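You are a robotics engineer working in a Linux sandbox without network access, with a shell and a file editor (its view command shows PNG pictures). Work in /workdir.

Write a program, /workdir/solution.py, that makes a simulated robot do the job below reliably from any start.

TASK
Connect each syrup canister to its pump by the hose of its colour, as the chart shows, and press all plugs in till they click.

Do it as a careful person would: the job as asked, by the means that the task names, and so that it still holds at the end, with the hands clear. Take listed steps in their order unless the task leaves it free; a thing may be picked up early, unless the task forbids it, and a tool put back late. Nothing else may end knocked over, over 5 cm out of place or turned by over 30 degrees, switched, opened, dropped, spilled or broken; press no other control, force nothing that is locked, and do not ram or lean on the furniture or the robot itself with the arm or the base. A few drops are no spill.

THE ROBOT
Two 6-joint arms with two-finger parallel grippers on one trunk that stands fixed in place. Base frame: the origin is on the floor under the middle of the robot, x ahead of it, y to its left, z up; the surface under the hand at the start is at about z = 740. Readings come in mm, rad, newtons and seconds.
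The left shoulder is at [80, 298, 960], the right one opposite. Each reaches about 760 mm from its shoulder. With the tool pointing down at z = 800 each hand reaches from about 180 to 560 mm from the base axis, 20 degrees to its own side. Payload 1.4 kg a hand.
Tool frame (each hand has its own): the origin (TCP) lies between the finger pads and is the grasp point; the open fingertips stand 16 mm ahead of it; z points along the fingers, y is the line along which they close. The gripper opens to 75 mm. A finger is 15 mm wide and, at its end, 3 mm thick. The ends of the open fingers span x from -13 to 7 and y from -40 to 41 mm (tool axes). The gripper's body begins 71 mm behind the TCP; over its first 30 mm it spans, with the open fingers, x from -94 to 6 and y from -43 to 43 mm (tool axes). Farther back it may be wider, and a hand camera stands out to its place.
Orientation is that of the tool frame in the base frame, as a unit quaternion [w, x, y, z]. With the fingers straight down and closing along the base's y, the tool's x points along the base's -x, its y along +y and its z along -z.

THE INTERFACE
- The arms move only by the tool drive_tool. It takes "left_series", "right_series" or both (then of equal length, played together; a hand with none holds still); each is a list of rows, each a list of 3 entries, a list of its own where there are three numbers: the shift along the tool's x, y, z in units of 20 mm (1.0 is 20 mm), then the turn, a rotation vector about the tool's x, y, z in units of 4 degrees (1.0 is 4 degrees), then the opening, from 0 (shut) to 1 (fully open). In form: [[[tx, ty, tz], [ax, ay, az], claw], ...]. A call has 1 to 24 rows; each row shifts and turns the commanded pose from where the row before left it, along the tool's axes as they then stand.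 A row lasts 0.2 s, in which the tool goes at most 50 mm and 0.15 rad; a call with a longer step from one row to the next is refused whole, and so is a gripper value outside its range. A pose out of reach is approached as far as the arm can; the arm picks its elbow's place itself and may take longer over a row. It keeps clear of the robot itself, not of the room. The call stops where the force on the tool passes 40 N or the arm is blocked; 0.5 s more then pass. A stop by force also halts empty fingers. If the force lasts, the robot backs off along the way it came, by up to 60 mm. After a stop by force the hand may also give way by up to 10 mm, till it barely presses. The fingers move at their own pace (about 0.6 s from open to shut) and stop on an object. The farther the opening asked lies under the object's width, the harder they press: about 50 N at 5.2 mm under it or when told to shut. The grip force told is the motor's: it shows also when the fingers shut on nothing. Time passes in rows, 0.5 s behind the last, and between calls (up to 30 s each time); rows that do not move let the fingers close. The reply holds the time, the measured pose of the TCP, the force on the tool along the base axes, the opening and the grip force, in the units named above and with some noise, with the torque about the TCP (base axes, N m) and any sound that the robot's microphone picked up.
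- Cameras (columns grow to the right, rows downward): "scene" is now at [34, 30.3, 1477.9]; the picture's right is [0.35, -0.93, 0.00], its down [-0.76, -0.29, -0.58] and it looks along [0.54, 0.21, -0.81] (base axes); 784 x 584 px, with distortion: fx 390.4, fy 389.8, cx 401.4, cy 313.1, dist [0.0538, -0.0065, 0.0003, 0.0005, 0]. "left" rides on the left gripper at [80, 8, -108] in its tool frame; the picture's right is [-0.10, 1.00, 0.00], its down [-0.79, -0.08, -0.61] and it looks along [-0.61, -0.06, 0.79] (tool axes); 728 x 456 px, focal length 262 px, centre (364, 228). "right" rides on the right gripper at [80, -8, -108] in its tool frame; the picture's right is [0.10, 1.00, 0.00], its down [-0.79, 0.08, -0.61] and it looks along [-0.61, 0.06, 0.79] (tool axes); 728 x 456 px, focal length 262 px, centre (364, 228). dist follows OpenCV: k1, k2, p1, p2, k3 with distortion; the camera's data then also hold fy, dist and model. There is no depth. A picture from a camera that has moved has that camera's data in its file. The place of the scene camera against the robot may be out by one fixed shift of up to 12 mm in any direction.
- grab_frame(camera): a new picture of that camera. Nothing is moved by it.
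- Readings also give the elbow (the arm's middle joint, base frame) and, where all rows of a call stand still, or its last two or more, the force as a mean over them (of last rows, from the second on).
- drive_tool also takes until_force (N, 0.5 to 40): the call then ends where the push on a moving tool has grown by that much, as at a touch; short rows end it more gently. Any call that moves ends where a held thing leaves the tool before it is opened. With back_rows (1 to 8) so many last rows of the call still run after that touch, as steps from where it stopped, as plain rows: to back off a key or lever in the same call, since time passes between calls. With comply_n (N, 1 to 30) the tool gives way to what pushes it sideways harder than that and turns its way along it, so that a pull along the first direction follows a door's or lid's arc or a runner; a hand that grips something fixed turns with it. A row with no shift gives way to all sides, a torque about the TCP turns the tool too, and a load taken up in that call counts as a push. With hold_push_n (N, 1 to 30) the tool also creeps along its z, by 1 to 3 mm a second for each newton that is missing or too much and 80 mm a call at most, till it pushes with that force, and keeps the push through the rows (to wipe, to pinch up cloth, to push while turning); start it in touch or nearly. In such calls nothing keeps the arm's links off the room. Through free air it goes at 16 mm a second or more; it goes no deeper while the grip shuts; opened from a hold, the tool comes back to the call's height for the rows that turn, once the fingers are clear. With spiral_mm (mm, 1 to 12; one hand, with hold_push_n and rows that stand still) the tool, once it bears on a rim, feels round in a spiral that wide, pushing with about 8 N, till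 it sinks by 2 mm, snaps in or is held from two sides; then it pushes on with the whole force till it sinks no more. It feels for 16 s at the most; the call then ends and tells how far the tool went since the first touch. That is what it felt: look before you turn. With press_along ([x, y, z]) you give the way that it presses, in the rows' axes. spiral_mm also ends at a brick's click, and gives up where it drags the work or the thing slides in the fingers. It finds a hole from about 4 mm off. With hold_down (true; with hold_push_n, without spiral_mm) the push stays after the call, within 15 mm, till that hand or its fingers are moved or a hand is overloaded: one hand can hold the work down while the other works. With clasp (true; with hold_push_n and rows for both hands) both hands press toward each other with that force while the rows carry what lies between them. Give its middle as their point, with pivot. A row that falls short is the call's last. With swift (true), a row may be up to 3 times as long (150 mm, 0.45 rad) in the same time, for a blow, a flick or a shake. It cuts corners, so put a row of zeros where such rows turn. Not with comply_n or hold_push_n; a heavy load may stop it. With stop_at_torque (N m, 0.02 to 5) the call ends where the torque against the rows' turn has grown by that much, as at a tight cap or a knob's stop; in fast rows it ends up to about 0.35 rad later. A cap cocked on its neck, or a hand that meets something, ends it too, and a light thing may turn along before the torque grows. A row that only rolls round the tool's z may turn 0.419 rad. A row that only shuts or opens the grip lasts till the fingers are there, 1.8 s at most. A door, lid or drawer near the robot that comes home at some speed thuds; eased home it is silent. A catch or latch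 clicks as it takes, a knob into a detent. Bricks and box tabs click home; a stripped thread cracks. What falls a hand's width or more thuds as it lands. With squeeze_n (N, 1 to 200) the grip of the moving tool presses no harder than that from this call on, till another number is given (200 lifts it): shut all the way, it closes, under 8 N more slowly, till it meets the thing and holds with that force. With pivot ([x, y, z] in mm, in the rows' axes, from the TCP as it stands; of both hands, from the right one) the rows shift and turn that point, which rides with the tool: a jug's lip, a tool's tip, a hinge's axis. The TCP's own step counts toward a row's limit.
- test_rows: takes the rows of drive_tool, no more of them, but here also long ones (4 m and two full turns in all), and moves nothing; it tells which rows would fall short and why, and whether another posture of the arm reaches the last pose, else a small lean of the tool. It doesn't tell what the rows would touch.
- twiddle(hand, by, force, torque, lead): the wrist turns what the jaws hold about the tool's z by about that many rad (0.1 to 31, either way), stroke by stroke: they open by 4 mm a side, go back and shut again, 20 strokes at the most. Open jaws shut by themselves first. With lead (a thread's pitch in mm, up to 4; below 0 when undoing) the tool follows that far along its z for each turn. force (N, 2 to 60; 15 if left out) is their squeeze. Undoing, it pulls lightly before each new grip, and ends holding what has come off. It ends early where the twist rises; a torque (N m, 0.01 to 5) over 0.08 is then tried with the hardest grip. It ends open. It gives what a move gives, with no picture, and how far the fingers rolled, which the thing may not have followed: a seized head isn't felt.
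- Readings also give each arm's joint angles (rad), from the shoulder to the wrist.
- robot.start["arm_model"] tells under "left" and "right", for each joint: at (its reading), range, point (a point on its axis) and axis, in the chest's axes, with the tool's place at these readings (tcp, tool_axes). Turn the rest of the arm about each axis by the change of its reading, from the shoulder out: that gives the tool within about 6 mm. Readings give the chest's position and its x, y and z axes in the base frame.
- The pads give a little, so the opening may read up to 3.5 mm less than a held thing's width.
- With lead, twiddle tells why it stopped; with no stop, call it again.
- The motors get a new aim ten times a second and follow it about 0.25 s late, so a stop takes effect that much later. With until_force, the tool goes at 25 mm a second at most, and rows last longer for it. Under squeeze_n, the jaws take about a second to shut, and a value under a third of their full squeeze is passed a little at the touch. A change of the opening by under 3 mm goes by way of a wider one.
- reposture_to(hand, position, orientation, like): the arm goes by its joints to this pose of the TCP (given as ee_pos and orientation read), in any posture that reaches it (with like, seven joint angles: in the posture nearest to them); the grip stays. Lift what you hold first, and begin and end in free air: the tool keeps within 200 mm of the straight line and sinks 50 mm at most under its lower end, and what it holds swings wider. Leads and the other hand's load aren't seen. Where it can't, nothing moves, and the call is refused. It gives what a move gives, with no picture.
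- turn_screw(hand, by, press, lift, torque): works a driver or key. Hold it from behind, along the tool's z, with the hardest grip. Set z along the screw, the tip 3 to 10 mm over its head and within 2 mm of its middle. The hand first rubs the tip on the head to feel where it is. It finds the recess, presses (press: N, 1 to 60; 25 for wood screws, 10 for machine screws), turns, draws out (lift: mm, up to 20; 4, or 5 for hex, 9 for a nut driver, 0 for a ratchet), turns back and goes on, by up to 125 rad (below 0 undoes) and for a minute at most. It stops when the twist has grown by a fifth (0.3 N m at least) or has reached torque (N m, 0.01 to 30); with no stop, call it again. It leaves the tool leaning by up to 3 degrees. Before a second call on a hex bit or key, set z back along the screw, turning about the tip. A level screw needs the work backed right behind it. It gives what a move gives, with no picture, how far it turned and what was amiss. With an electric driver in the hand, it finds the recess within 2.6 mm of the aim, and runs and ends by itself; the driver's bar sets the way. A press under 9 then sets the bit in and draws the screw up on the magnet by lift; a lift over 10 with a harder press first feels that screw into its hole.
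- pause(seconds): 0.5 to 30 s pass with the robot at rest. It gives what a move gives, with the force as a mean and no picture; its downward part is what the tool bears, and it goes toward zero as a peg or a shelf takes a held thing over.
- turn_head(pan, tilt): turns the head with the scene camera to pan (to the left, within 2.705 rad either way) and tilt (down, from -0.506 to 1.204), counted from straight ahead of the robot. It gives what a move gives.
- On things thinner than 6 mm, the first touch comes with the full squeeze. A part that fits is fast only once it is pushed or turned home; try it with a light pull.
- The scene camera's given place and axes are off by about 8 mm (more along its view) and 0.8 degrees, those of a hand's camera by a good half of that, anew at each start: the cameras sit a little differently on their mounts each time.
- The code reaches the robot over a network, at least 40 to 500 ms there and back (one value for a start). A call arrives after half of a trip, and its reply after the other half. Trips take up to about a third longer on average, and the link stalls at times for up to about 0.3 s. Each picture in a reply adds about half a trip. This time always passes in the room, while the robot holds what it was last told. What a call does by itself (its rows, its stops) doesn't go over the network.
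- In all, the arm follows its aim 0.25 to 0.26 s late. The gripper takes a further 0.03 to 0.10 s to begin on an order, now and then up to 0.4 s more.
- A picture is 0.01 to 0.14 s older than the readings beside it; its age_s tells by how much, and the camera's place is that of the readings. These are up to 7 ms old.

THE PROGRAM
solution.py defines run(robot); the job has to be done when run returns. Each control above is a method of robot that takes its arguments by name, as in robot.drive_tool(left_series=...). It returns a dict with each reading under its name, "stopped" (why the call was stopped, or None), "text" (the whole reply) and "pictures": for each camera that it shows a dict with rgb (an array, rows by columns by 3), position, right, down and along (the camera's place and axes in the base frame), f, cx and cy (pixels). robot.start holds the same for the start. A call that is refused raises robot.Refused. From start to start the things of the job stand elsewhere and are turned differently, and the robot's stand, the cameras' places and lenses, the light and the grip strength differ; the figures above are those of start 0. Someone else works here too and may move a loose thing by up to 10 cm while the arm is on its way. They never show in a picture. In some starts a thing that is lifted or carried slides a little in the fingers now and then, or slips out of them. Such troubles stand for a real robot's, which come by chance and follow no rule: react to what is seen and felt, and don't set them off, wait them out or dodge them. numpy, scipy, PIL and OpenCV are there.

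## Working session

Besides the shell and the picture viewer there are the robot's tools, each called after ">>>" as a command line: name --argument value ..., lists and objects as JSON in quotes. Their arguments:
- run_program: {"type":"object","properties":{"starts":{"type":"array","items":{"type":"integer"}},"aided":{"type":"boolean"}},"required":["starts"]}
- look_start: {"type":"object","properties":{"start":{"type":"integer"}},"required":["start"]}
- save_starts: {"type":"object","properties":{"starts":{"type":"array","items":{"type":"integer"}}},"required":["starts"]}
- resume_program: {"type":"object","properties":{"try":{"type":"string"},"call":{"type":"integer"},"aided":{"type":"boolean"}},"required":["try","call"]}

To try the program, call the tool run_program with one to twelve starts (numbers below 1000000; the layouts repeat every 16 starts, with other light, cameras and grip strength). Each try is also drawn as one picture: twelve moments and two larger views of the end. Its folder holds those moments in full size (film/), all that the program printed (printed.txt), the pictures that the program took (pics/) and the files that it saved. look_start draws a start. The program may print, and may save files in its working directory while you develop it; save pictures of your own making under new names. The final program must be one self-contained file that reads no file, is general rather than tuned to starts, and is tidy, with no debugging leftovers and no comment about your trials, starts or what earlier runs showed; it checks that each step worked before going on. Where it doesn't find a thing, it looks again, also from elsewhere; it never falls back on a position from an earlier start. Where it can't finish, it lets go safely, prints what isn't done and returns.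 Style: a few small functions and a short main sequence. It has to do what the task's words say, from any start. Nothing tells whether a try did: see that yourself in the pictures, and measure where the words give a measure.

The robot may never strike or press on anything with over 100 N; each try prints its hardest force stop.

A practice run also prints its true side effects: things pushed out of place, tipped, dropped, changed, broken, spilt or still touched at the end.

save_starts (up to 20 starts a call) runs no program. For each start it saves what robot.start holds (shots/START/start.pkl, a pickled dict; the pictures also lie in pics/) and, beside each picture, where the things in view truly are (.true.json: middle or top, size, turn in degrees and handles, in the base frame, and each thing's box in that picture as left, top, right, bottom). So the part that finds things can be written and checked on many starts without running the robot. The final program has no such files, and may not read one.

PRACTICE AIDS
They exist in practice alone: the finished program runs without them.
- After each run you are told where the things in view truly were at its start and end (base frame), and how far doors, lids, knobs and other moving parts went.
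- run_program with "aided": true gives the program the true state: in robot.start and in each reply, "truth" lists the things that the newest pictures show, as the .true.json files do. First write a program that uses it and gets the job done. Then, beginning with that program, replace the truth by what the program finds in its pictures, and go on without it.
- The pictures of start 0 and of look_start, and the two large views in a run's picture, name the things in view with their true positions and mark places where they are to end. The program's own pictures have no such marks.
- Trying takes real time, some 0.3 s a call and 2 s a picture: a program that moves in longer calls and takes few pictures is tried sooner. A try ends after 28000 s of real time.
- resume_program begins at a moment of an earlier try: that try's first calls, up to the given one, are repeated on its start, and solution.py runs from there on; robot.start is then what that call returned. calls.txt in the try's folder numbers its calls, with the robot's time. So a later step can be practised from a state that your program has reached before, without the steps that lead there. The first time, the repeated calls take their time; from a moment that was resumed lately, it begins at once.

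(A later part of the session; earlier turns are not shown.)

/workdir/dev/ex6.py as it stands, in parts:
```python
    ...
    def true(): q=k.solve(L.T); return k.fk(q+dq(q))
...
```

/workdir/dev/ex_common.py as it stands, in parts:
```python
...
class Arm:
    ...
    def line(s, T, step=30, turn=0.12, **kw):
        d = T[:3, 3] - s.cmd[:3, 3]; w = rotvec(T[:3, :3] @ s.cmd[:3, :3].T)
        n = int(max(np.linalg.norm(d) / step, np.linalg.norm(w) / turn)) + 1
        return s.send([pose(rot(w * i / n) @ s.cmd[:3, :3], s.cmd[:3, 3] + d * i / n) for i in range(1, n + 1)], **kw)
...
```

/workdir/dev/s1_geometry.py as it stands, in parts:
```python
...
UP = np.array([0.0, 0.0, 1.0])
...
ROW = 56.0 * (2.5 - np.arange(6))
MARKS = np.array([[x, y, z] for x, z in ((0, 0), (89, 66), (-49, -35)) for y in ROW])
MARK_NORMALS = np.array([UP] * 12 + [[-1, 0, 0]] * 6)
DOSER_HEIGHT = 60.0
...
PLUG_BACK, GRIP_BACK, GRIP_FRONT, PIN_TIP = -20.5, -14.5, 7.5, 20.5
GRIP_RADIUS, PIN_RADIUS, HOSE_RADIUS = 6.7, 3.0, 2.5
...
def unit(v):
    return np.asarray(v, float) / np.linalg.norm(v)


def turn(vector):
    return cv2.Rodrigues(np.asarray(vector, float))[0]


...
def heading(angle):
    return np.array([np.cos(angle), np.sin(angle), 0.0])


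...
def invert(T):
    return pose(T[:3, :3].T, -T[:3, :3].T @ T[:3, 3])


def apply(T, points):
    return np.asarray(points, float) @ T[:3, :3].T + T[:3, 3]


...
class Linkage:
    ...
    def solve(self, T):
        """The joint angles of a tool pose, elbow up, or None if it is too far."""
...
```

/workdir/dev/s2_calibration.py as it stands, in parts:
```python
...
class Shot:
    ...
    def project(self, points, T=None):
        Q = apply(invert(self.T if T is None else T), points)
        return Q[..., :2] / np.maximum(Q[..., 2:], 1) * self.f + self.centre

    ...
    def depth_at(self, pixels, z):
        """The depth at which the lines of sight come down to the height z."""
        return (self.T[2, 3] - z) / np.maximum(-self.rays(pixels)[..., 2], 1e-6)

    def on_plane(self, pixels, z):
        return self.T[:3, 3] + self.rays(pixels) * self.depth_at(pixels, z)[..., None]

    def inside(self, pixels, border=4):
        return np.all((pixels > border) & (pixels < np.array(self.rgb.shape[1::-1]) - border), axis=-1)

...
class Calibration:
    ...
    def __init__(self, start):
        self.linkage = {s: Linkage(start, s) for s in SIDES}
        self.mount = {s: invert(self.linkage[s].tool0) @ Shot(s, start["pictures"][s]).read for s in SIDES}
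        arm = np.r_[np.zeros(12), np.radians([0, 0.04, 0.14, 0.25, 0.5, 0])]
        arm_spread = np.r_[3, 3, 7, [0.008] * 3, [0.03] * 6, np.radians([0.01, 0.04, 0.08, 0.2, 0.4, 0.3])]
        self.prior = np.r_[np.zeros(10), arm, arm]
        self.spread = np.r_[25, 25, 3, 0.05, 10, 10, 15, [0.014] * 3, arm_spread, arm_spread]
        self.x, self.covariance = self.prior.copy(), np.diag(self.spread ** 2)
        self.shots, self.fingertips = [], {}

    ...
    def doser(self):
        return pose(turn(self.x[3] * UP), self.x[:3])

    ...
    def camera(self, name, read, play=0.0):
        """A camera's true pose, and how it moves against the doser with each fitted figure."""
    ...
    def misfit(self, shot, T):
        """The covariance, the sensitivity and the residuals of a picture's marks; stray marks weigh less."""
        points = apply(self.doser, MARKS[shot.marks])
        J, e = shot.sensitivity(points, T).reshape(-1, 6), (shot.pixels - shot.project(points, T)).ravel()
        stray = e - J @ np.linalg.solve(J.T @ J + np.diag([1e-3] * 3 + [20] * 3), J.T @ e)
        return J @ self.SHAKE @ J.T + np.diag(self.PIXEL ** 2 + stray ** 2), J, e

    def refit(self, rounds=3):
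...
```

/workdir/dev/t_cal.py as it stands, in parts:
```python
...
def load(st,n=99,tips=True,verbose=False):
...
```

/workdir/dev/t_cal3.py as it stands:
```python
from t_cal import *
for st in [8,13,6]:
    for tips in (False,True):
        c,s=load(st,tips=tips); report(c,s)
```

```bash
cd /workdir/dev; cat > t_cal4.py <<'E'
from t_cal import *
import s2_calibration as S2
D=[load(st) for st in [8,13,6]]
M0=np.array([[x,y,z] for x,z in ((0,0),(89.12,66.09),(-49.04,-35.0)) for y in ROW])
def cost(c):
    k=(((c.x-c.prior)/c.spread)**2).sum()
    for s in c.shots:
        T,_=c.camera(s.camera,s.read,s.play); S,J,e=c.misfit(s,T); k+=e@np.linalg.solve(S,e)
    return k
for scale in [.995,1,1.005]:
  for a in [0.5,.75,1,1.25,1.5,1.75]:
    S2.MARKS[:]=M0@turn([0,np.radians(a),0]).T*scale
    out=[]
    for c,s in D: c.refit(4); out+=[cost(c),c.x[2]]
    print(scale,a,S2.MARKS[[6,12]][:,[0,2]].ravel(),np.array(out))
E
python3 t_cal4.py
```

```text
0.995 0.5 [ 89.24  64.98 -49.1  -34.4 ] [883.18 801.97 941.31 804.06 904.01 803.02]
0.995 0.75 [ 89.53  64.59 -49.25 -34.18] [686.82 800.79 709.92 802.92 674.21 801.63]
0.995 1 [ 89.81  64.2  -49.4  -33.97] [548.   799.6  531.96 801.77 499.83 800.23]
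0.995 1.25 [ 90.09  63.81 -49.54 -33.75] [466.8  798.43 407.5  800.63 380.96 798.84]
0.995 1.5 [ 90.37  63.42 -49.69 -33.54] [443.29 797.25 336.64 799.49 317.64 797.45]
0.995 1.75 [ 90.64  63.02 -49.84 -33.32] [477.51 796.07 319.43 798.35 309.96 796.07]
1 0.5 [ 89.69  65.31 -49.34 -34.57] [729.53 800.31 800.38 802.26 775.84 801.39]
1 0.75 [ 89.98  64.92 -49.49 -34.36] [549.65 799.13 585.31 801.11 559.92 799.99]
1 1 [ 90.26  64.52 -49.64 -34.14] [427.35 797.95 423.68 799.96 399.45 798.6 ]
1 1.25 [ 90.54  64.13 -49.79 -33.92] [362.73 796.77 315.58 798.82 294.5  797.21]
1 1.5 [ 90.82  63.73 -49.94 -33.7 ] [355.83 795.59 261.07 797.68 245.14 795.83]
1 1.75 [ 91.1   63.34 -50.09 -33.49] [406.71 794.41 260.23 796.54 251.42 794.44]
1.005 0.5 [ 90.14  65.64 -49.59 -34.74] [690.   798.66 760.03 800.45 751.73 799.75]
1.005 0.75 [ 90.43  65.24 -49.74 -34.53] [526.56 797.47 561.29 799.3  549.73 798.36]
1.005 1 [ 90.71  64.85 -49.89 -34.31] [420.77 796.29 416.01 798.16 403.2  796.97]
1.005 1.25 [ 90.99  64.45 -50.04 -34.09] [372.68 795.11 324.26 797.01 312.21 795.59]
1.005 1.5 [ 91.27  64.05 -50.19 -33.87] [382.37 793.93 286.12 795.87 276.82 794.2 ]
1.005 1.75 [ 91.55  63.65 -50.34 -33.65] [449.88 792.75 301.65 794.73 297.09 792.82]
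```

```bash
cd /workdir/dev; sed -i 's/((0, 0), (89, 66), (-49, -35))/((0, 0), (90.8, 63.7), (-50, -33.7))/' s1_geometry.py; sed -i 's/self.spread = np.r_\[25, 25, 3, 0.05/self.spread = np.r_[25, 25, 5, 0.05/' s2_calibration.py; python3 t_cal3.py | grep -A2 marks | tail -15;  python3 - <<'E'
from t_cal import *
c,shots=load(13)
# orthographic views of the doser for its dimensions
def ortho(s,origin,ex,ey,w,h,k=2):
    g=np.mgrid[:h*k,:w*k]/k; P=np.array(origin)+g[1][...,None]*np.array(ex)+g[0][...,None]*np.array(ey)
    uv=s.project(apply(c.doser,P)).astype(np.float32); return cv2.remap(s.rgb[...,::-1],uv,None,cv2.INTER_CUBIC)
best=sorted(shots[1:],key=lambda s:-len(s.marks))
ims=[]
for s,z in [(best[0],0),(best[3],0),(best[0],63.7),(best[2],-60)]:
    im=ortho(s,[150,220,z],[0,-1,0],[-1,0,0],440,230)
    for x in range(-80,151,10): cv2.line(im,(0,(150-x)*2),(12 if x%50 else 30,(150-x)*2),(255,0,0),1)
    for y in range(-220,221,10): cv2.line(im,((220-y)*2,0),((220-y)*2,12 if y%50 else 30),(255,0,0),1)
    if z==0: cv2.rectangle(im,((220-170)*2,(150-34)*2),((220+170)*2,(150+42)*2),(0,0,255),1)
    if z>0:
        for y in ROW: cv2.circle(im,(int((220-y)*2),int((150-90.8)*2)),48,(0,0,255),1)
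    ims.append(im)
cv2.imwrite('/tmp/m.png',np.vstack([np.hstack(ims[:2]),np.hstack(ims[2:])]))
E
```

```text
marks 487 model px 50/90 [0.51 1.32] placed [0.09 0.17] doser [407.92  22.71 795.46] 0.46 scene [-8.11 -2.24  1.11] [-0.14 -0.34  0.3 ]
   left [-4.17 -0.04  5.8 ] [ 0.04  0.09 -0.04] off [-0.12  0.18 -0.59 -1.28  1.24  1.01] sag [0.   0.03 0.17 0.04 0.13 0.1 ] tips [-0.55 -0.39  1.34 -1.58]
   right [ 0.68  0.04 11.16] [-0.08 -0.11  0.29] off [ 1.    0.39 -0.61 -1.78  1.3  -0.15] sag [0.   0.03 0.09 0.18 0.01 0.14] tips [-0.54 -0.14  0.38 -0.12]
marks 478 model px 50/90 [0.43 1.19] placed [0.07 0.16] doser [399.33  28.41 797.99] 1.66 scene [-7.2   2.09 -1.89] [-0.18 -0.7  -0.96]
   left [-0.75  1.22  2.53] [-0.06  0.26 -0.05] off [-1.76  0.4  -0.87  2.38  0.93  3.3 ] sag [0.   0.03 0.19 0.22 0.64 0.  ] 
   right [  1.52   2.78 -13.13] [ 0.39  0.18 -0.1 ] off [ 1.72  0.17 -0.75 -1.08  0.21 -1.44] sag [0.   0.05 0.07 0.17 0.15 0.12] 
marks 478 model px 50/90 [0.43 1.21] placed [0.07 0.16] doser [399.47  28.54 797.57] 1.68 scene [-7.23  2.13 -1.45] [-0.18 -0.71 -0.97]
   left [-0.44  1.32  2.55] [-0.06  0.17  0.07] off [-1.79  0.42 -0.85  2.29  0.92  3.44] sag [ 0.    0.03  0.2   0.2   0.63 -0.  ] tips [-0.71 -0.25  0.6  -0.56]
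   right [  1.52   2.3  -12.77] [ 0.38  0.18 -0.1 ] off [ 1.72  0.2  -0.8  -1.07  0.21 -1.45] sag [0.   0.05 0.07 0.22 0.22 0.11] tips [-0.62  0.39  0.61  0.51]
marks 484 model px 50/90 [0.51 0.99] placed [0.08 0.17] doser [398.1  -92.86 794.72] -2.15 scene [ 2.93  4.33 23.98] [-0.9   1.04  1.49]
   left [-0.86  1.33 -3.56] [0.1  0.17 0.33] off [ 2.23  0.28 -0.78 -2.35 -0.14 -1.62] sag [0.   0.04 0.14 0.11 0.21 0.02] 
   right [-0.5  -1.39  9.74] [-0.21 -0.02  0.02] off [-1.94  0.84 -0.06  2.37  0.77  0.08] sag [0.   0.01 0.11 0.23 0.22 0.15] 
marks 483 model px 50/90 [0.51 1.02] placed [0.08 0.17] doser [397.93 -93.   795.56] -2.17 scene [ 2.97  4.14 23.17] [-0.9   1.05  1.5 ]
   left [-2.25  1.49 -3.47] [ 0.11  0.51 -0.11] off [ 2.23  0.19 -0.83 -2.22 -0.14 -2.19] sag [0.   0.04 0.13 0.12 0.2  0.  ] tips [ 0.09  0.55  1.34 -0.7 ]
   right [-0.46 -0.43  9.06] [-0.2  -0.04  0.04] off [-1.97  0.78  0.05  2.32  0.76  0.05] sag [0.   0.01 0.11 0.14 0.06 0.11] tips [-0.88 -1.37  1.32 -1.35]
```

View /tmp/m.png

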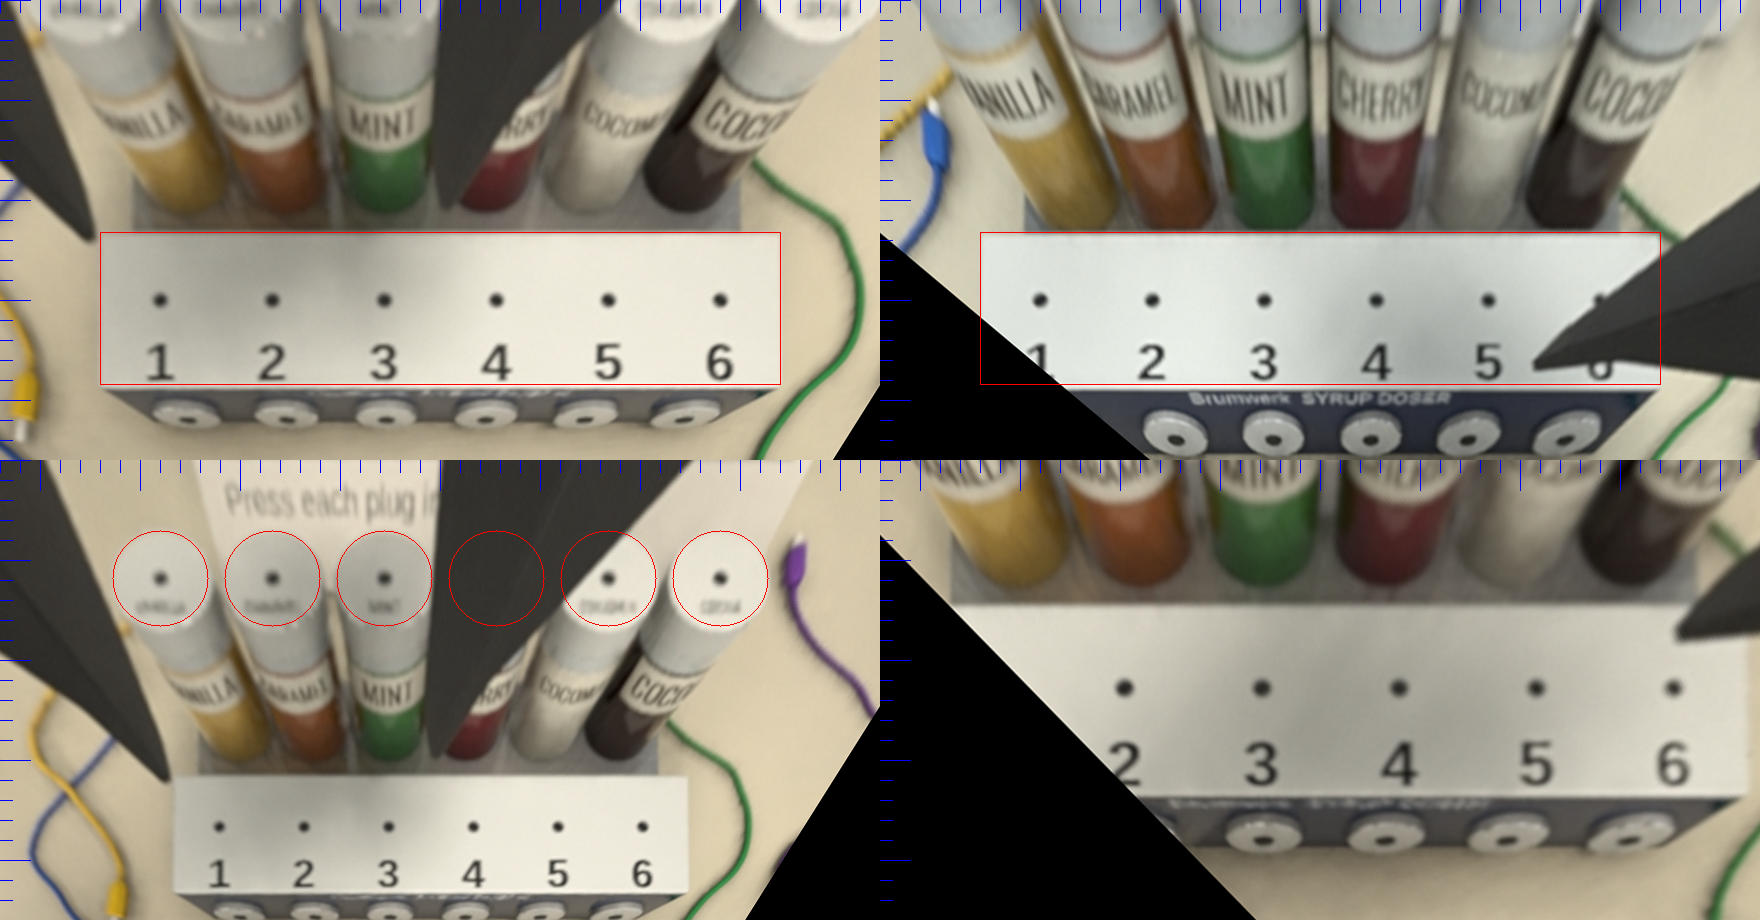

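```bash
cd /workdir/dev; cat > s3_vision.py <<'E'
from s2_calibration import *

# ---------------------------------------------------------------- hoses and plugs in pictures

# Each colour's range of hue in degrees, and the saturation at which a pixel is half covered by it.
HUES = {"red": (345, 374, 0.42), "orange": (14, 36, 0.47), "yellow": (36, 62, 0.45),
        "green": (95, 165, 0.30), "blue": (200, 240, 0.32), "purple": (252, 310, 0.26)}

# Boxes in the doser's frame, as their lowest and highest corners.
HOUSING = np.array([[-51, -172, -60], [36, 172, 0]])
CANISTERS = np.array([[64, -166, -60], [117, 166, 64]])
RACK = np.array([[36, -195, -60], [135, 195, -45]])
CHART = np.array([[190, -290, -60], [320, 290, 230]])

Plug = namedtuple("Plug", "centre pin quality")


def sight_hits(shot, pixels, doser, box):
    """Whether the lines of sight pass through a box of the doser."""
    origin, rays = apply(invert(doser), shot.T[:3, 3]), shot.rays(pixels) @ doser[:3, :3] + 1e-9
    ends = (box[:, None] - origin) / rays
    return np.maximum(ends.min(0).max(1), 0) < ends.max(0).min(1)


def colour_cover(rgb):
    """For each colour, how much of each pixel it covers."""
    hue, saturation, value = cv2.split(cv2.cvtColor(rgb.astype(np.float32), cv2.COLOR_RGB2HSV))
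    vivid = np.clip((saturation * value - 12) / 10, 0, 1)
    return {colour: np.clip((saturation - half) / 0.25 + 0.5, 0, 1) * vivid * ((hue - low) % 360 < high - low)
            for colour, (low, high, half) in HUES.items()}


def sort_colours(shot, doser, table_outline):
    """Notes where a picture shows hoses, and where it cannot tell: on dark parts and on other coloured things."""
    shot.colours, shot.unclear = colour_cover(shot.rgb), shot.rgb.max(2) < 75
    for colour, cover in shot.colours.items():
        rows, columns = np.nonzero(cover)
        pixels = np.c_[columns, rows]
        spots = shot.on_plane(pixels, doser[2, 3] - DOSER_HEIGHT)
        other = (room_on_table(table_outline, spots) < -60) | sight_hits(shot, pixels, doser, CHART)
        for box in (CANISTERS, HOUSING - [[0, 0, 0], [0, 0, 1]])[:2 if colour == "blue" else 1]:
            other |= sight_hits(shot, pixels, doser, box + [[-2], [2]])
        shot.unclear[rows, columns] |= other | (cover[rows, columns] > 0.3)
        cover[rows[other], columns[other]] = 0


def find_table(shot, doser):
    """The table top's edges, as rows (a, b, c) with a x + b y + c the distance inward."""
    x, y = np.mgrid[0:1000:5, -1200:1200:5]
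    pixels = shot.project(np.stack([x, y, np.full(x.shape, doser[2, 3] - DOSER_HEIGHT)], -1))
    top = cv2.remap(shot.rgb, pixels.astype(np.float32), None, cv2.INTER_LINEAR).astype(np.float32) + 1
    ahead = (abs(x - doser[0, 3] + 100) < 30) & (abs(y - doser[1, 3]) < 150)
    ratio = top / np.median(top[ahead], axis=0)
    alike = (ratio.min(2) > 0.55) & (np.ptp(ratio, axis=2) < 0.09)
    _, labels = cv2.connectedComponents(cv2.morphologyEx(alike.astype(np.uint8), cv2.MORPH_OPEN, np.ones((3, 3))))
    parts = [k for k in np.unique(labels[(abs(x - doser[0, 3] + 20) < 90) & (abs(y - doser[1, 3]) < 400)]) if k]
    surface = np.isin(labels, parts)
    corners = cv2.convexHull(np.c_[x[surface], y[surface]].astype(np.int32))
    corners = cv2.approxPolyDP(corners, 8, True)[:, 0].astype(float)
    inward = np.array([unit(d) for d in np.roll(corners, -1, 0) - corners]) @ [[0, 1], [-1, 0]]
    return np.c_[inward, -(inward * corners).sum(1)]


def room_on_table(outline, points):
    return (np.asarray(points)[..., :2] @ outline[:, :2].T + outline[:, 2]).min(-1)


RING = np.array([[np.cos(a), np.sin(a)] for a in np.arange(24) * np.pi / 12])
PLUG_SHAPES = (((GRIP_FRONT, GRIP_RADIUS), (GRIP_BACK, GRIP_RADIUS), (PLUG_BACK, 3.0)),
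               ((PLUG_BACK, HOSE_RADIUS), (PLUG_BACK - 8, HOSE_RADIUS)))


def beyond_outline(shot, centre, pin, pixels):
    """How many pixels each pixel lies outside the coloured part of a plug and the start of its hose."""
    across = unit(np.cross(pin, centre - shot.T[:3, 3]))
    ring = RING @ [across, np.cross(pin, across)]
    side = unit(np.diff(shot.project([centre, centre + across]), axis=0)[0])
    normals = RING @ [side, [-side[1], side[0]]]
    reach = pixels @ normals.T
    return np.min([(reach - (shot.project(np.vstack([centre + s * pin + r * ring for s, r in shape])) @ normals.T).max(0)).max(1)
                   for shape in PLUG_SHAPES], axis=0)


def pin_direction(yaw, dip):
    return heading(yaw) * np.cos(dip) - UP * np.sin(dip)


def resting_height(dip):
    """How high a plug's middle is when it touches the table with its pin dipped so far."""
    return max(s * np.sin(dip) + r * abs(np.cos(dip))
               for s, r in ((PIN_TIP, PIN_RADIUS), (GRIP_FRONT, 6.5), (GRIP_BACK, 6.5)))


class Patch:
    """The pixels of a picture round a plug."""

    def __init__(self, shot, colour, centre):
        self.shot, self.scale = shot, shot.f / max((centre - shot.T[:3, 3]) @ shot.T[:3, 2], 40)
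        size = 36 * self.scale * np.linalg.norm(shot.rays(shot.project(centre)))
        self.step = int(size / 28) + 1
        offsets = np.arange(-int(size), int(size) + 1, self.step)
        grid = np.stack(np.meshgrid(offsets, offsets), -1).reshape(-1, 2)
        pixels = (shot.project(centre).astype(int) + grid)[np.hypot(*grid.T) < size]
        pixels = pixels[shot.inside(pixels, 1)]
        cover = shot.colours[colour][pixels[:, 1], pixels[:, 0]]
        telling = (cover > 0.1) | ~shot.unclear[pixels[:, 1], pixels[:, 0]]
        self.pixels, self.cover = pixels[telling], cover[telling]

    def outside(self, centre, pin, slip=(0, 0, 0)):
        return beyond_outline(self.shot, centre, pin, self.pixels + np.array(slip[:2]) * self.scale) - slip[2] * self.scale

    def misfit(self, *plug):
        return 0.5 - 0.5 * np.tanh(self.outside(*plug) / (0.5 + 0.4 * self.step)) - self.cover

    def quality(self, *plug):
        """1 where the colour fills the plug's outline and nothing near it, 0 or less where they differ."""
        outside = self.outside(*plug)
        area = 380 * (self.scale / self.step) ** 2
        wrong = (self.misfit(*plug)[outside < 6 * self.scale] ** 2).sum()
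        return (self.cover[outside < 0].sum() - wrong) / max((outside < 0).sum(), 0.6 * area)


def fit_plug(shots, colour, guess, table):
    """The plug's pose that best explains its outline in the pictures, resting on the table if they allow that."""
    patches = [Patch(s, colour, guess.centre) for s in shots]
    slips = np.array([[4, 4, 0.8] if s.camera == "scene" and len(shots) > 1 else [0.4, 0.4, 0.4] for s in shots])

    def residuals(x):
        pin, own = pin_direction(*x[3:5]), x[5:].reshape(-1, 3)
        lift = (x[2] - table - resting_height(x[4])) / 0.5
        rest = lift if len(shots) == 1 else np.sign(lift) * np.sqrt(8 * np.log1p(lift ** 2 / 8))
        return np.concatenate([p.misfit(x[:3], pin, s) for p, s in zip(patches, own)] + [(own / slips).ravel(), [rest, x[4] / 0.6]])

    x = np.r_[guess.centre, np.arctan2(guess.pin[1], guess.pin[0]), -np.arcsin(guess.pin[2]), np.zeros(slips.size)]
    x = least_squares(residuals, x, x_scale=np.r_[1, 1, 1, 0.08, 0.08, slips.ravel()], max_nfev=25, ftol=1e-4).x
    pin = pin_direction(*x[3:5])
    return Plug(x[:3], pin, [p.quality(x[:3], pin, s) for p, s in zip(patches, x[5:].reshape(-1, 3))][-1])


def thick_spots(shot, colour, table):
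    """The pixels at which a hose of this colour is as thick as a plug."""
    mask = cv2.resize(shot.colours[colour], None, fx=2, fy=2) > 0.45
    radius = cv2.distanceTransform(mask.astype(np.uint8), cv2.DIST_L2, 5) / 2
    rows, columns = np.nonzero((radius > 1) & (radius >= cv2.dilate(radius, np.ones((5, 5)))))
    pixels = np.c_[columns, rows] / 2 - 0.25
    size = radius[rows, columns] * shot.depth_at(pixels, table + 7) / shot.f
    found = []
    for i in np.argsort(abs(size - 7)):
        if 4.0 < size[i] < 12 and all(np.linalg.norm(pixels[i] - p) > 2.5 * radius[rows[i], columns[i]] for p in found):
            found.append(pixels[i])
    return found


def guess_plug(shot, colour, pixel, table):
    """The best fit in one picture of a plug that shows at this pixel."""
    patch, guesses = Patch(shot, colour, shot.on_plane(pixel, table + 10)), []
    for dip in (0, 0.8):
        middle = shot.on_plane(pixel, table + resting_height(dip) + 3.5 * np.sin(dip))
        pins = [pin_direction(yaw, dip) for yaw in np.arange(16) * np.pi / 8]
        costs = [(patch.misfit(middle + 3.5 * pin, pin) ** 2).sum() for pin in pins]
        pin = pins[np.argmin(costs)]
        guesses.append((min(costs) * (1 + dip / 4), Plug(middle + 3.5 * pin, pin, 0)))
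    plug = fit_plug([shot], colour, min(guesses, key=lambda g: g[0])[1], table)
    other = fit_plug([shot], colour, flipped(plug, table), table)
    return max(plug, other, key=lambda p: p.quality)


def flipped(plug, table):
    pin = unit(plug.pin * [-1, -1, 0])
    return Plug(np.r_[(plug.centre - 5 * plug.pin + 5 * pin)[:2], table + 6.5], pin, 0)


def find_plugs(shot, colour, table, near=None):
    """The loose plugs of a colour in a picture, best first."""
    pixels = thick_spots(shot, colour, table)
    if near is not None:
        pixels = sorted(pixels, key=lambda p: np.linalg.norm(shot.on_plane(p, table + 7) - near))
    plugs = []
    for plug in sorted((guess_plug(shot, colour, p, table) for p in pixels[:5]), key=lambda p: -p.quality):
        if plug.quality > 0.45 and all(np.linalg.norm(plug.centre - p.centre) > 20 for p in plugs):
            plugs.append(plug)
    return plugs
E
cat > t_vis.py <<'E'
from t_cal import *
from s3_vision import *
import json,glob
def truth(st):
    T={}
    for f in glob.glob(f'../shots/{st}/pics/*.true.json'):
        for t in json.load(open(f))['things']: T[(t['name'],tuple(t['centre']))]=t
    out=[]
    for t in T.values():
        if t['name'].endswith('plug'):
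            c=np.array(t['centre']); h=[u for u in T.values() if u['name']+' plug'==t['name']]
            pin=heading(np.radians(t['yaw']+90))
            if h and (c-h[0]['centre'])@pin<0: pin=-pin
            out.append((t['name'].split()[0],c,pin,t['tilt']))
    return out
if __name__=='__main__':
  for st in [8,13,6]:
    c,shots=load(st); outline=find_table(shots[0],c.doser); print(outline); TR=truth(st)
    t=time.time()
    for s in shots: sort_colours(s,c.doser,outline)
    print('sort',(time.time()-t)/len(shots))
    for col in HUES:
        t=time.time(); ps=find_plugs(shots[0],col,c.table); dt=time.time()-t
        for p in ps:
            tr=min([t for t in TR if t[0]==col],key=lambda t:np.linalg.norm(t[1]-p.centre),default=None)
            if tr is None or np.linalg.norm(tr[1]-p.centre)>40: print(st,col,'no truth',p); continue
            good=[s for s in shots[1:] if s.inside(s.project(p.centre),30) and s.project(p.centre)[1]<200 and np.linalg.norm(s.T[:3,3]-p.centre)<400 and len(s.marks)>5 and Patch(s,col,p.centre).quality(p.centre,p.pin)>0][:6]
            ang=lambda a,b:np.degrees(np.arctan2(np.cross(a,b)[2],a@b)).round(0)
            print(st,col,tr[1],tr[3],'scene',p.centre-tr[1],ang(p.pin,tr[2]),np.degrees(-np.arcsin(p.pin[2])).round(),round(p.quality,2),'%.2fs'%dt,end=' ')
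            if len(good)>1:
                t=time.time(); q=fit_plug(good,col,p,c.table); print('multi',len(good),q.centre-tr[1],'h',(q.centre[2]-c.table).round(1),ang(q.pin,tr[2]),np.degrees(-np.arcsin(q.pin[2])).round(),round(q.quality,2),'%.2fs'%(time.time()-t),end='')
            print()
E
python3 t_vis.py
```

```text
[[  -0.89    0.45 1048.72]
 [  -1.     -0.    882.51]
 [  -0.99   -0.16  964.2 ]
 [   0.01   -1.    638.68]
 [   1.      0.01 -185.16]
 [  -0.01    1.    601.37]]
sort 0.08851763666892538
8 red [588. 419. 746.] 90 scene [-4.13  1.69 -3.49] -2.0 4.0 0.85 0.27s 
8 red [304. 447. 746.] 90 scene [ 2.55 -0.92 -2.32] -6.0 -7.0 0.79 0.27s 
8 orange [ 519. -334.  746.] 90 scene [ 3.28  4.36 -3.76] -2.0 -1.0 0.84 0.33s 
8 orange [ 245. -412.  746.] 90 scene [ 7.41  2.92 -2.7 ] 4.0 -5.0 0.83 0.33s 
8 yellow [563. 308. 746.] 90 scene [-3.24  2.43 -2.57] 4.0 -6.0 0.86 0.19s 
8 yellow [280. 338. 746.] 90 scene [ 2.6   0.82 -3.91] -1.0 1.0 0.84 0.19s 
8 green [ 395. -179.  747.] 85 scene [ 7.25  2.91 -0.28] 7.0 -21.0 0.78 0.18s multi 5 [ 6.03  2.1  -3.97] h 7.6 4.0 -4.0 0.81 0.20s
8 blue [224. 202. 746.] 90 scene [ 3.73 -0.03  2.61] -8.0 -32.0 0.82 0.18s multi 3 [ 2.19  0.33 -0.04] h 10.5 -10.0 -17.0 0.86 0.17s
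8 blue [505. 248. 746.] 90 scene [-4.8   0.59  0.51] -6.0 24.0 0.8 0.18s multi 2 [-3.73  2.03 -4.11] h 6.4 1.0 -0.0 0.74 0.15s
8 purple no truth Plug(centre=array([292.2 , -90.05, 748.45]), pin=array([-0.78,  0.36,  0.51]), quality=np.float64(0.7818665118471981))
8 purple no truth Plug(centre=array([ 538.42, -199.02,  747.79]), pin=array([-0.82,  0.35,  0.45]), quality=np.float64(0.7086160152321456))
[[  -1.     -0.03  870.84]
 [   0.02   -1.    636.37]
 [   1.      0.03 -177.99]
 [  -0.04    1.    606.62]]
sort 0.06455538710769342
13 red [515. 394. 746.] 90 scene [-20.69   7.38   1.05] 4.0 -12.0 0.88 0.23s 
13 red [240. 319. 746.] 90 scene [-11.84   3.72  -0.97] -0.0 8.0 0.83 0.23s 
13 orange [ 267. -329.  746.] 90 scene [ 5.63  5.16 -0.98] -3.0 8.0 0.86 0.14s 
13 orange [ 559. -396.  746.] 90 scene [ 0.74 16.09  2.98] -11.0 -22.0 0.85 0.14s 
13 yellow [369. 266. 747.] 90 scene [-10.42   5.62  -1.51] 0.0 12.0 0.84 0.48s multi 6 [-10.99   6.96  -2.39] h 7.0 -3.0 -2.0 0.81 1.02s
13 green [ 297. -174.  746.] 90 scene [1.35 6.85 3.56] 6.0 -25.0 0.76 0.13s multi 6 [ 0.38  5.76 -0.18] h 8.3 1.0 -8.0 0.87 0.63s
13 blue no truth Plug(centre=array([540.79, 272.6 , 749.03]), pin=array([ 0.88,  0.19, -0.43]), quality=np.float64(0.7775881196365537))
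13 blue [277. 247. 746.] 90 scene [-9.2   2.2   5.24] -16.0 -35.0 0.73 0.21s multi 5 [-10.79   4.87   0.07] h 8.5 -6.0 -8.0 0.62 0.84s
13 purple [ 367. -259.  746.] 90 scene [ 3.99 10.48  5.29] 12.0 -36.0 0.8 0.10s multi 6 [3.69 9.73 1.02] h 9.5 6.0 -13.0 0.75 1.30s
[[  -0.04   -1.    541.71]
 [   1.     -0.04 -175.47]
 [   0.04    1.    698.78]
 [  -0.03    1.    745.11]
 [  -1.      0.05  871.83]
 [  -1.      0.    885.  ]]
sort 0.06440112542132942
6 red [524. 276. 746.] 90 scene [  1.2  -18.74  -1.23] 8.0 -11.0 0.83 0.37s multi 2 [  1.76 -18.14  -3.57] h 6.9 5.0 -3.0 0.83 0.09s
6 red [241. 311. 746.] 90 scene [ 9.2  -8.1  -3.52] 0.0 -2.0 0.83 0.37s 
6 orange [ 577. -424.  746.] 90 scene [-25.07 -16.23  -1.17] -7.0 -12.0 0.85 0.46s 
6 orange [ 295. -468.  746.] 90 scene [-19.57  -7.85  -3.81] 2.0 1.0 0.85 0.46s 
6 yellow [352. 146. 747.] 85 scene [  3.3  -11.33  -3.34] 3.0 14.0 0.84 0.57s multi 6 [  2.75 -11.    -4.47] h 7.0 2.0 3.0 0.89 0.45s
6 green [ 283. -275.  747.] 90 scene [-12.34  -7.47  -4.82] 2.0 -0.0 0.83 0.12s multi 5 [-14.4   -7.83  -4.76] h 6.7 3.0 -1.0 0.76 0.54s
6 blue [508. 157. 746.] 90 scene [ -2.48 -17.96  -3.17] 3.0 6.0 0.79 0.35s multi 4 [ -2.17 -17.68  -4.39] h 6.0 4.0 0.0 0.78 0.25s
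6 blue [233.  81. 746.] 90 scene [ 1.24 -6.44 -3.62] -1.0 2.0 0.72 0.35s multi 2 [-0.92 -5.64 -3.46] h 7.0 3.0 3.0 0.82 0.17s
6 purple [ 377. -326.  746.] 90 scene [-10.39 -12.45   2.66] -165.0 31.0 0.77 0.37s multi 6 [ -9.5  -11.79   1.27] h 11.7 -162.0 27.0 0.58 0.71s
6 purple no truth Plug(centre=array([ 607.11, -447.46,  745.99]), pin=array([-0.85,  0.43,  0.29]), quality=np.float64(0.7215038121476307))
```

```bash
cd /workdir/dev; cat > t_ov.py <<'E'
from t_vis import *
def overlay(s,col,p,size=200,half=32):
    sc=s.f/((p.centre-s.T[:3,3])@s.T[:3,2]); c=s.project(p.centre); k=size/(2*half*sc)
    g=(np.mgrid[:size,:size][::-1].transpose(1,2,0)-size/2)/k+c
    im=cv2.remap(np.ascontiguousarray(s.rgb[...,::-1]),g.astype(np.float32),None,cv2.INTER_CUBIC)
    m=(beyond_outline(s,p.centre,p.pin,g.reshape(-1,2)).reshape(size,size)<0).astype(np.uint8)
    cov=cv2.remap(s.colours[col],g.astype(np.float32),None,cv2.INTER_LINEAR); cov=np.repeat((cov*255).astype(np.uint8)[...,None],3,2)
    for i in (im,cov):
        cv2.drawContours(i,cv2.findContours(m,cv2.RETR_LIST,cv2.CHAIN_APPROX_NONE)[0],-1,(255,0,255),1)
        cv2.circle(i,tuple(((s.project(p.centre+PIN_TIP*p.pin)-c)*k+size/2).astype(int)),2,(0,0,255),-1)
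    return im,cov
def grid(ims,cols):
    ims=ims+[ims[0]*0]*(-len(ims)%cols); return np.vstack([np.hstack(ims[i:i+cols]) for i in range(0,len(ims),cols)])
if __name__=='__main__':
  ims=[]
  for st in [8,13,6]:
    c,shots=load(st); outline=find_table(shots[0],c.doser); TR=truth(st)
    for s in shots: sort_colours(s,c.doser,outline)
    n=0
    for col in HUES:
        for p in find_plugs(shots[0],col,c.table):
            good=sorted([s for s in shots[1:] if s.inside(s.project(p.centre),30) and s.project(p.centre)[1]<200 and np.linalg.norm(s.T[:3,3]-p.centre)<400 and len(s.marks)>5 and Patch(s,col,p.centre).quality(p.centre,p.pin)>0],key=lambda s:np.linalg.norm(s.T[:3,3]-p.centre))[:4]
            if len(good)>2 and n<3:
                q=fit_plug(good,col,p,c.table); n+=1; print(st,col,q)
                for s in good[:3]: ims+=overlay(s,col,q)
                ims+=overlay(shots[0],col,p)
  cv2.imwrite('/tmp/m.png',grid(ims,8))
E
python3 t_ov.py
```

```text
8 green Plug(centre=array([ 400.89, -176.73,  742.78]), pin=array([-0.96,  0.26,  0.05]), quality=np.float64(0.6501764630801817))
8 blue Plug(centre=array([226.19, 202.33, 745.96]), pin=array([-0.9, -0.3,  0.3]), quality=np.float64(0.7660665343356332))
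8 purple Plug(centre=array([290.81, -89.68, 742.6 ]), pin=array([-0.9 ,  0.43,  0.04]), quality=np.float64(0.8635679357266043))
13 yellow Plug(centre=array([358.55, 273.23, 744.04]), pin=array([-1.  ,  0.05,  0.  ]), quality=np.float64(0.8117050346574328))
13 green Plug(centre=array([ 297.6 , -168.37,  745.98]), pin=array([-0.99, -0.06,  0.13]), quality=np.float64(0.765116075228342))
13 blue Plug(centre=array([265.93, 252.24, 745.5 ]), pin=array([-0.99, -0.14,  0.1 ]), quality=np.float64(0.8049485174294881))
6 yellow Plug(centre=array([354.88, 134.96, 742.55]), pin=array([-1.  ,  0.01, -0.07]), quality=np.float64(0.8381634776488999))
6 green Plug(centre=array([ 268.6 , -282.83,  742.22]), pin=array([-0.98, -0.19, -0.02]), quality=np.float64(0.8938883516630111))
6 blue Plug(centre=array([505.83, 139.32, 741.61]), pin=array([ 0.98,  0.2 , -0.  ]), quality=np.float64(0.6483543615363938))
```

View /tmp/m.png

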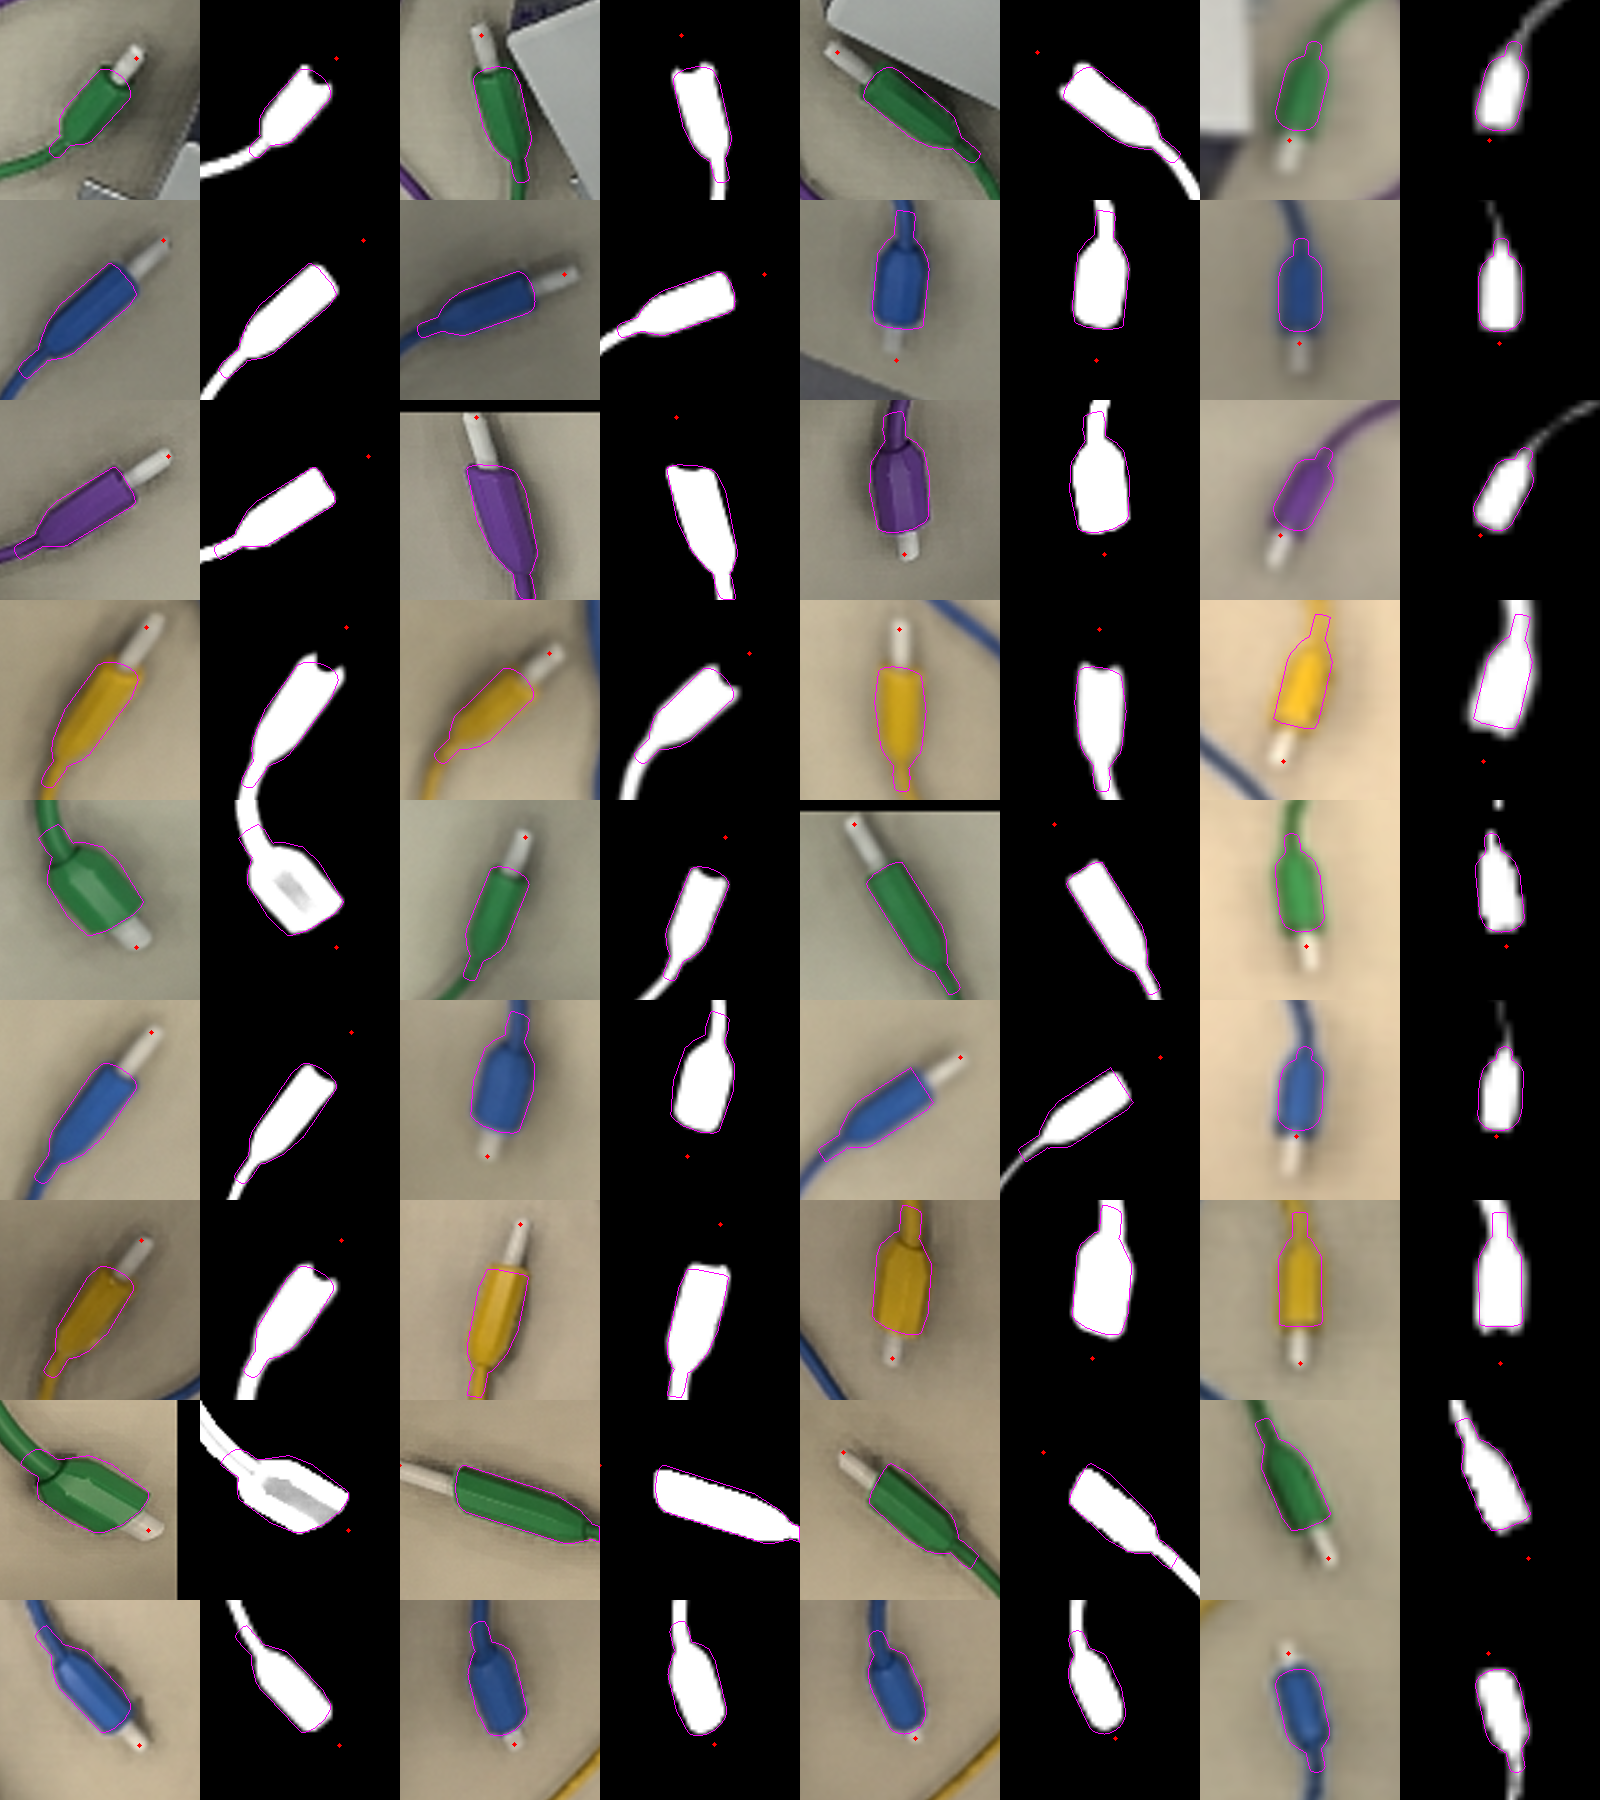

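```bash
cd /workdir/dev; python3 - <<'E'
t=open('s3_vision.py').read()
a=t.index('RING = '); b=t.index('def pin_direction')
t=t[:a]+'''RING = np.array([[np.cos(a), np.sin(a)] for a in np.arange(24) * np.pi / 12])
PLUG_SHAPES = [[(GRIP_FRONT, GRIP_RADIUS), (GRIP_BACK, GRIP_RADIUS), (PLUG_BACK, 3.0)],
               [(PLUG_BACK, HOSE_RADIUS), (PLUG_BACK - 8, HOSE_RADIUS)],
               [(GRIP_FRONT, PIN_RADIUS), (PIN_TIP, PIN_RADIUS)]]


def beyond_outline(shot, centre, pin, pixels):
    """How many pixels each pixel lies outside the coloured part of a plug and the start of its hose."""
    sight = centre + GRIP_FRONT * pin - shot.T[:3, 3]
    across = unit(np.cross(pin, sight))
    ring = RING @ [across, np.cross(pin, across)]
    side = unit(np.diff(shot.project([centre, centre + across]), axis=0)[0])
    normals = RING @ [side, [-side[1], side[0]]]
    reach = normals @ pixels.T
    grip, hose, steel = ((reach - (normals @ shot.project(np.vstack([centre + s * pin + r * ring for s, r in shape])).T)
                          .max(1, keepdims=True)).max(0) for shape in PLUG_SHAPES)
    return np.maximum(np.minimum(grip, hose), -steel if sight @ pin < 0 else -np.inf)


'''+t[b:]
a=t.index('        cover = shot.colours[colour][pixels'); b=t.index('    def outside(self')
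t=t[:a]+'''        at = pixels[:, 1], pixels[:, 0]
        own, unclear, rgb = shot.colours[colour][at], shot.unclear[at], shot.rgb[at].astype(float)
        core, ground = own > 0.7 * own.max(initial=0.1), (own == 0) & ~unclear
        telling = (own > 0.1) | ~unclear
        if core.sum() > 3 and ground.sum() > 3:
            parts = np.linalg.lstsq(np.c_[np.median(rgb[core], 0), np.median(rgb[ground], 0)], rgb.T, rcond=None)[0]
            own = np.clip((parts[0] / np.maximum(parts.sum(0), 0.1) - 0.5) * 1.5 + 0.5, 0, 1)
        self.pixels, self.cover = pixels[telling], own[telling]

'''+t[b:]
t=t.replace("return 0.5 - 0.5 * np.tanh(self.outside(*plug) / (0.5 + 0.4 * self.step)) - self.cover","return 0.5 - 0.5 * np.tanh(self.outside(*plug) / (0.7 + 0.3 * self.step)) - self.cover")
open('s3_vision.py','w').write(t)
E
cat > t_shape.py <<'E'
from t_ov import *
import s3_vision as V
sets=[]
for st in [8,13,6]:
    c,shots=load(st); outline=find_table(shots[0],c.doser); TR=truth(st)
    for s in shots: sort_colours(s,c.doser,outline)
    for col in HUES:
        for p in find_plugs(shots[0],col,c.table):
            good=sorted([s for s in shots[1:] if s.inside(s.project(p.centre),30) and s.project(p.centre)[1]<200 and np.linalg.norm(s.T[:3,3]-p.centre)<350 and len(s.marks)>5 and Patch(s,col,p.centre).quality(p.centre,p.pin)>0],key=lambda s:np.linalg.norm(s.T[:3,3]-p.centre))[:4]
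            if len(good)>2:
                q=fit_plug(good,col,p,c.table)
                if q.quality>.6 and (st,col) not in [(8,'green'),(6,'yellow')]: sets.append((st,col,good,q,c.table)); print(st,col,np.degrees(-np.arcsin(q.pin[2])).round(),np.degrees(-np.arcsin(p.pin[2])).round(),q.centre[2]-c.table)
P=[[Patch(s,col,q.centre) for s in good] for st,col,good,q,tb in sets]
def res(x):
    V.PLUG_SHAPES[0][:]=[(7.5,x[0]),(x[1],x[2]),(x[3],x[4])]; V.PLUG_SHAPES[1][:]=[(x[3],x[5]),(x[3]-6,x[5])]; r=[]; k=6
    for ps,(st,col,good,q,tb) in zip(P,sets):
        y=x[k:k+4]; k+=4
        for p in ps: r+=[p.misfit(y[:3],heading(y[3]),np.r_[x[k:k+2],0]),x[k:k+2]/.4]; k+=2
    return np.concatenate(r)
x=[6.7,-14.5,6.7,-20.5,3,2.5]
for ps,(st,col,good,q,tb) in zip(P,sets): x+=list(q.centre)+[np.arctan2(q.pin[1],q.pin[0])]+[0,0]*len(ps)
s=least_squares(res,x,max_nfev=8); print(s.x[:6]); k=6
for ps,(st,col,good,q,tb) in zip(P,sets): print(st,col,(s.x[k+2]-tb).round(1)); k+=4+2*len(ps)
E
python3 t_shape.py
```

```text
8 purple -2.0 14.0 7.053858927504962
13 green 1.0 13.0 6.738401118576689
6 green 3.0 7.0 6.884472908466137
[  6.01 -14.52   6.12 -26.64   0.44   2.46]
8 purple 7.2
13 green 7.2
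6 green 7.4
```

```bash
cd /workdir/dev; sed -i 's/^PLUG_BACK, GRIP_BACK, GRIP_FRONT, PIN_TIP = .*/PLUG_BACK, GRIP_BACK, GRIP_FRONT, PIN_TIP = -21.5, -14.5, 7.5, 20.5/; s/^GRIP_RADIUS, PIN_RADIUS, HOSE_RADIUS = .*/GRIP_RADIUS, PIN_RADIUS, HOSE_RADIUS = 6.2, 2.8, 2.5/' s1_geometry.py; python3 - <<'E'
t=open('t_ov.py').read()
t=t.replace("cov=cv2.remap(s.colours[col],","pa=Patch(s,col,p.centre); full=np.full(s.rgb.shape[:2],.3,np.float32)\n    for dx in range(pa.step):\n        for dy in range(pa.step): full[np.minimum(pa.pixels[:,1]+dy-pa.step//2,full.shape[0]-1),np.minimum(pa.pixels[:,0]+dx-pa.step//2,full.shape[1]-1)]=pa.cover\n    cov=cv2.remap(full,")
t=t.replace("print(st,col,q)","print(st,col,np.degrees(-np.arcsin(q.pin[2])).round(),round(q.quality,2),np.degrees(-np.arcsin(p.pin[2])).round(),round(p.quality,2))")
open('t_ov.py','w').write(t)
E
python3 t_ov.py
```

```text
8 green 9.0 0.75 10.0 0.8
8 blue 2.0 0.86 11.0 0.83
8 purple -3.0 0.91 10.0 0.82
13 yellow 2.0 0.8 17.0 0.83
13 green 0.0 0.82 14.0 0.81
13 blue 4.0 0.87 24.0 0.83
6 yellow 3.0 0.84 20.0 0.86
6 green 2.0 0.9 7.0 0.89
6 blue -5.0 0.79 -13.0 0.86
```

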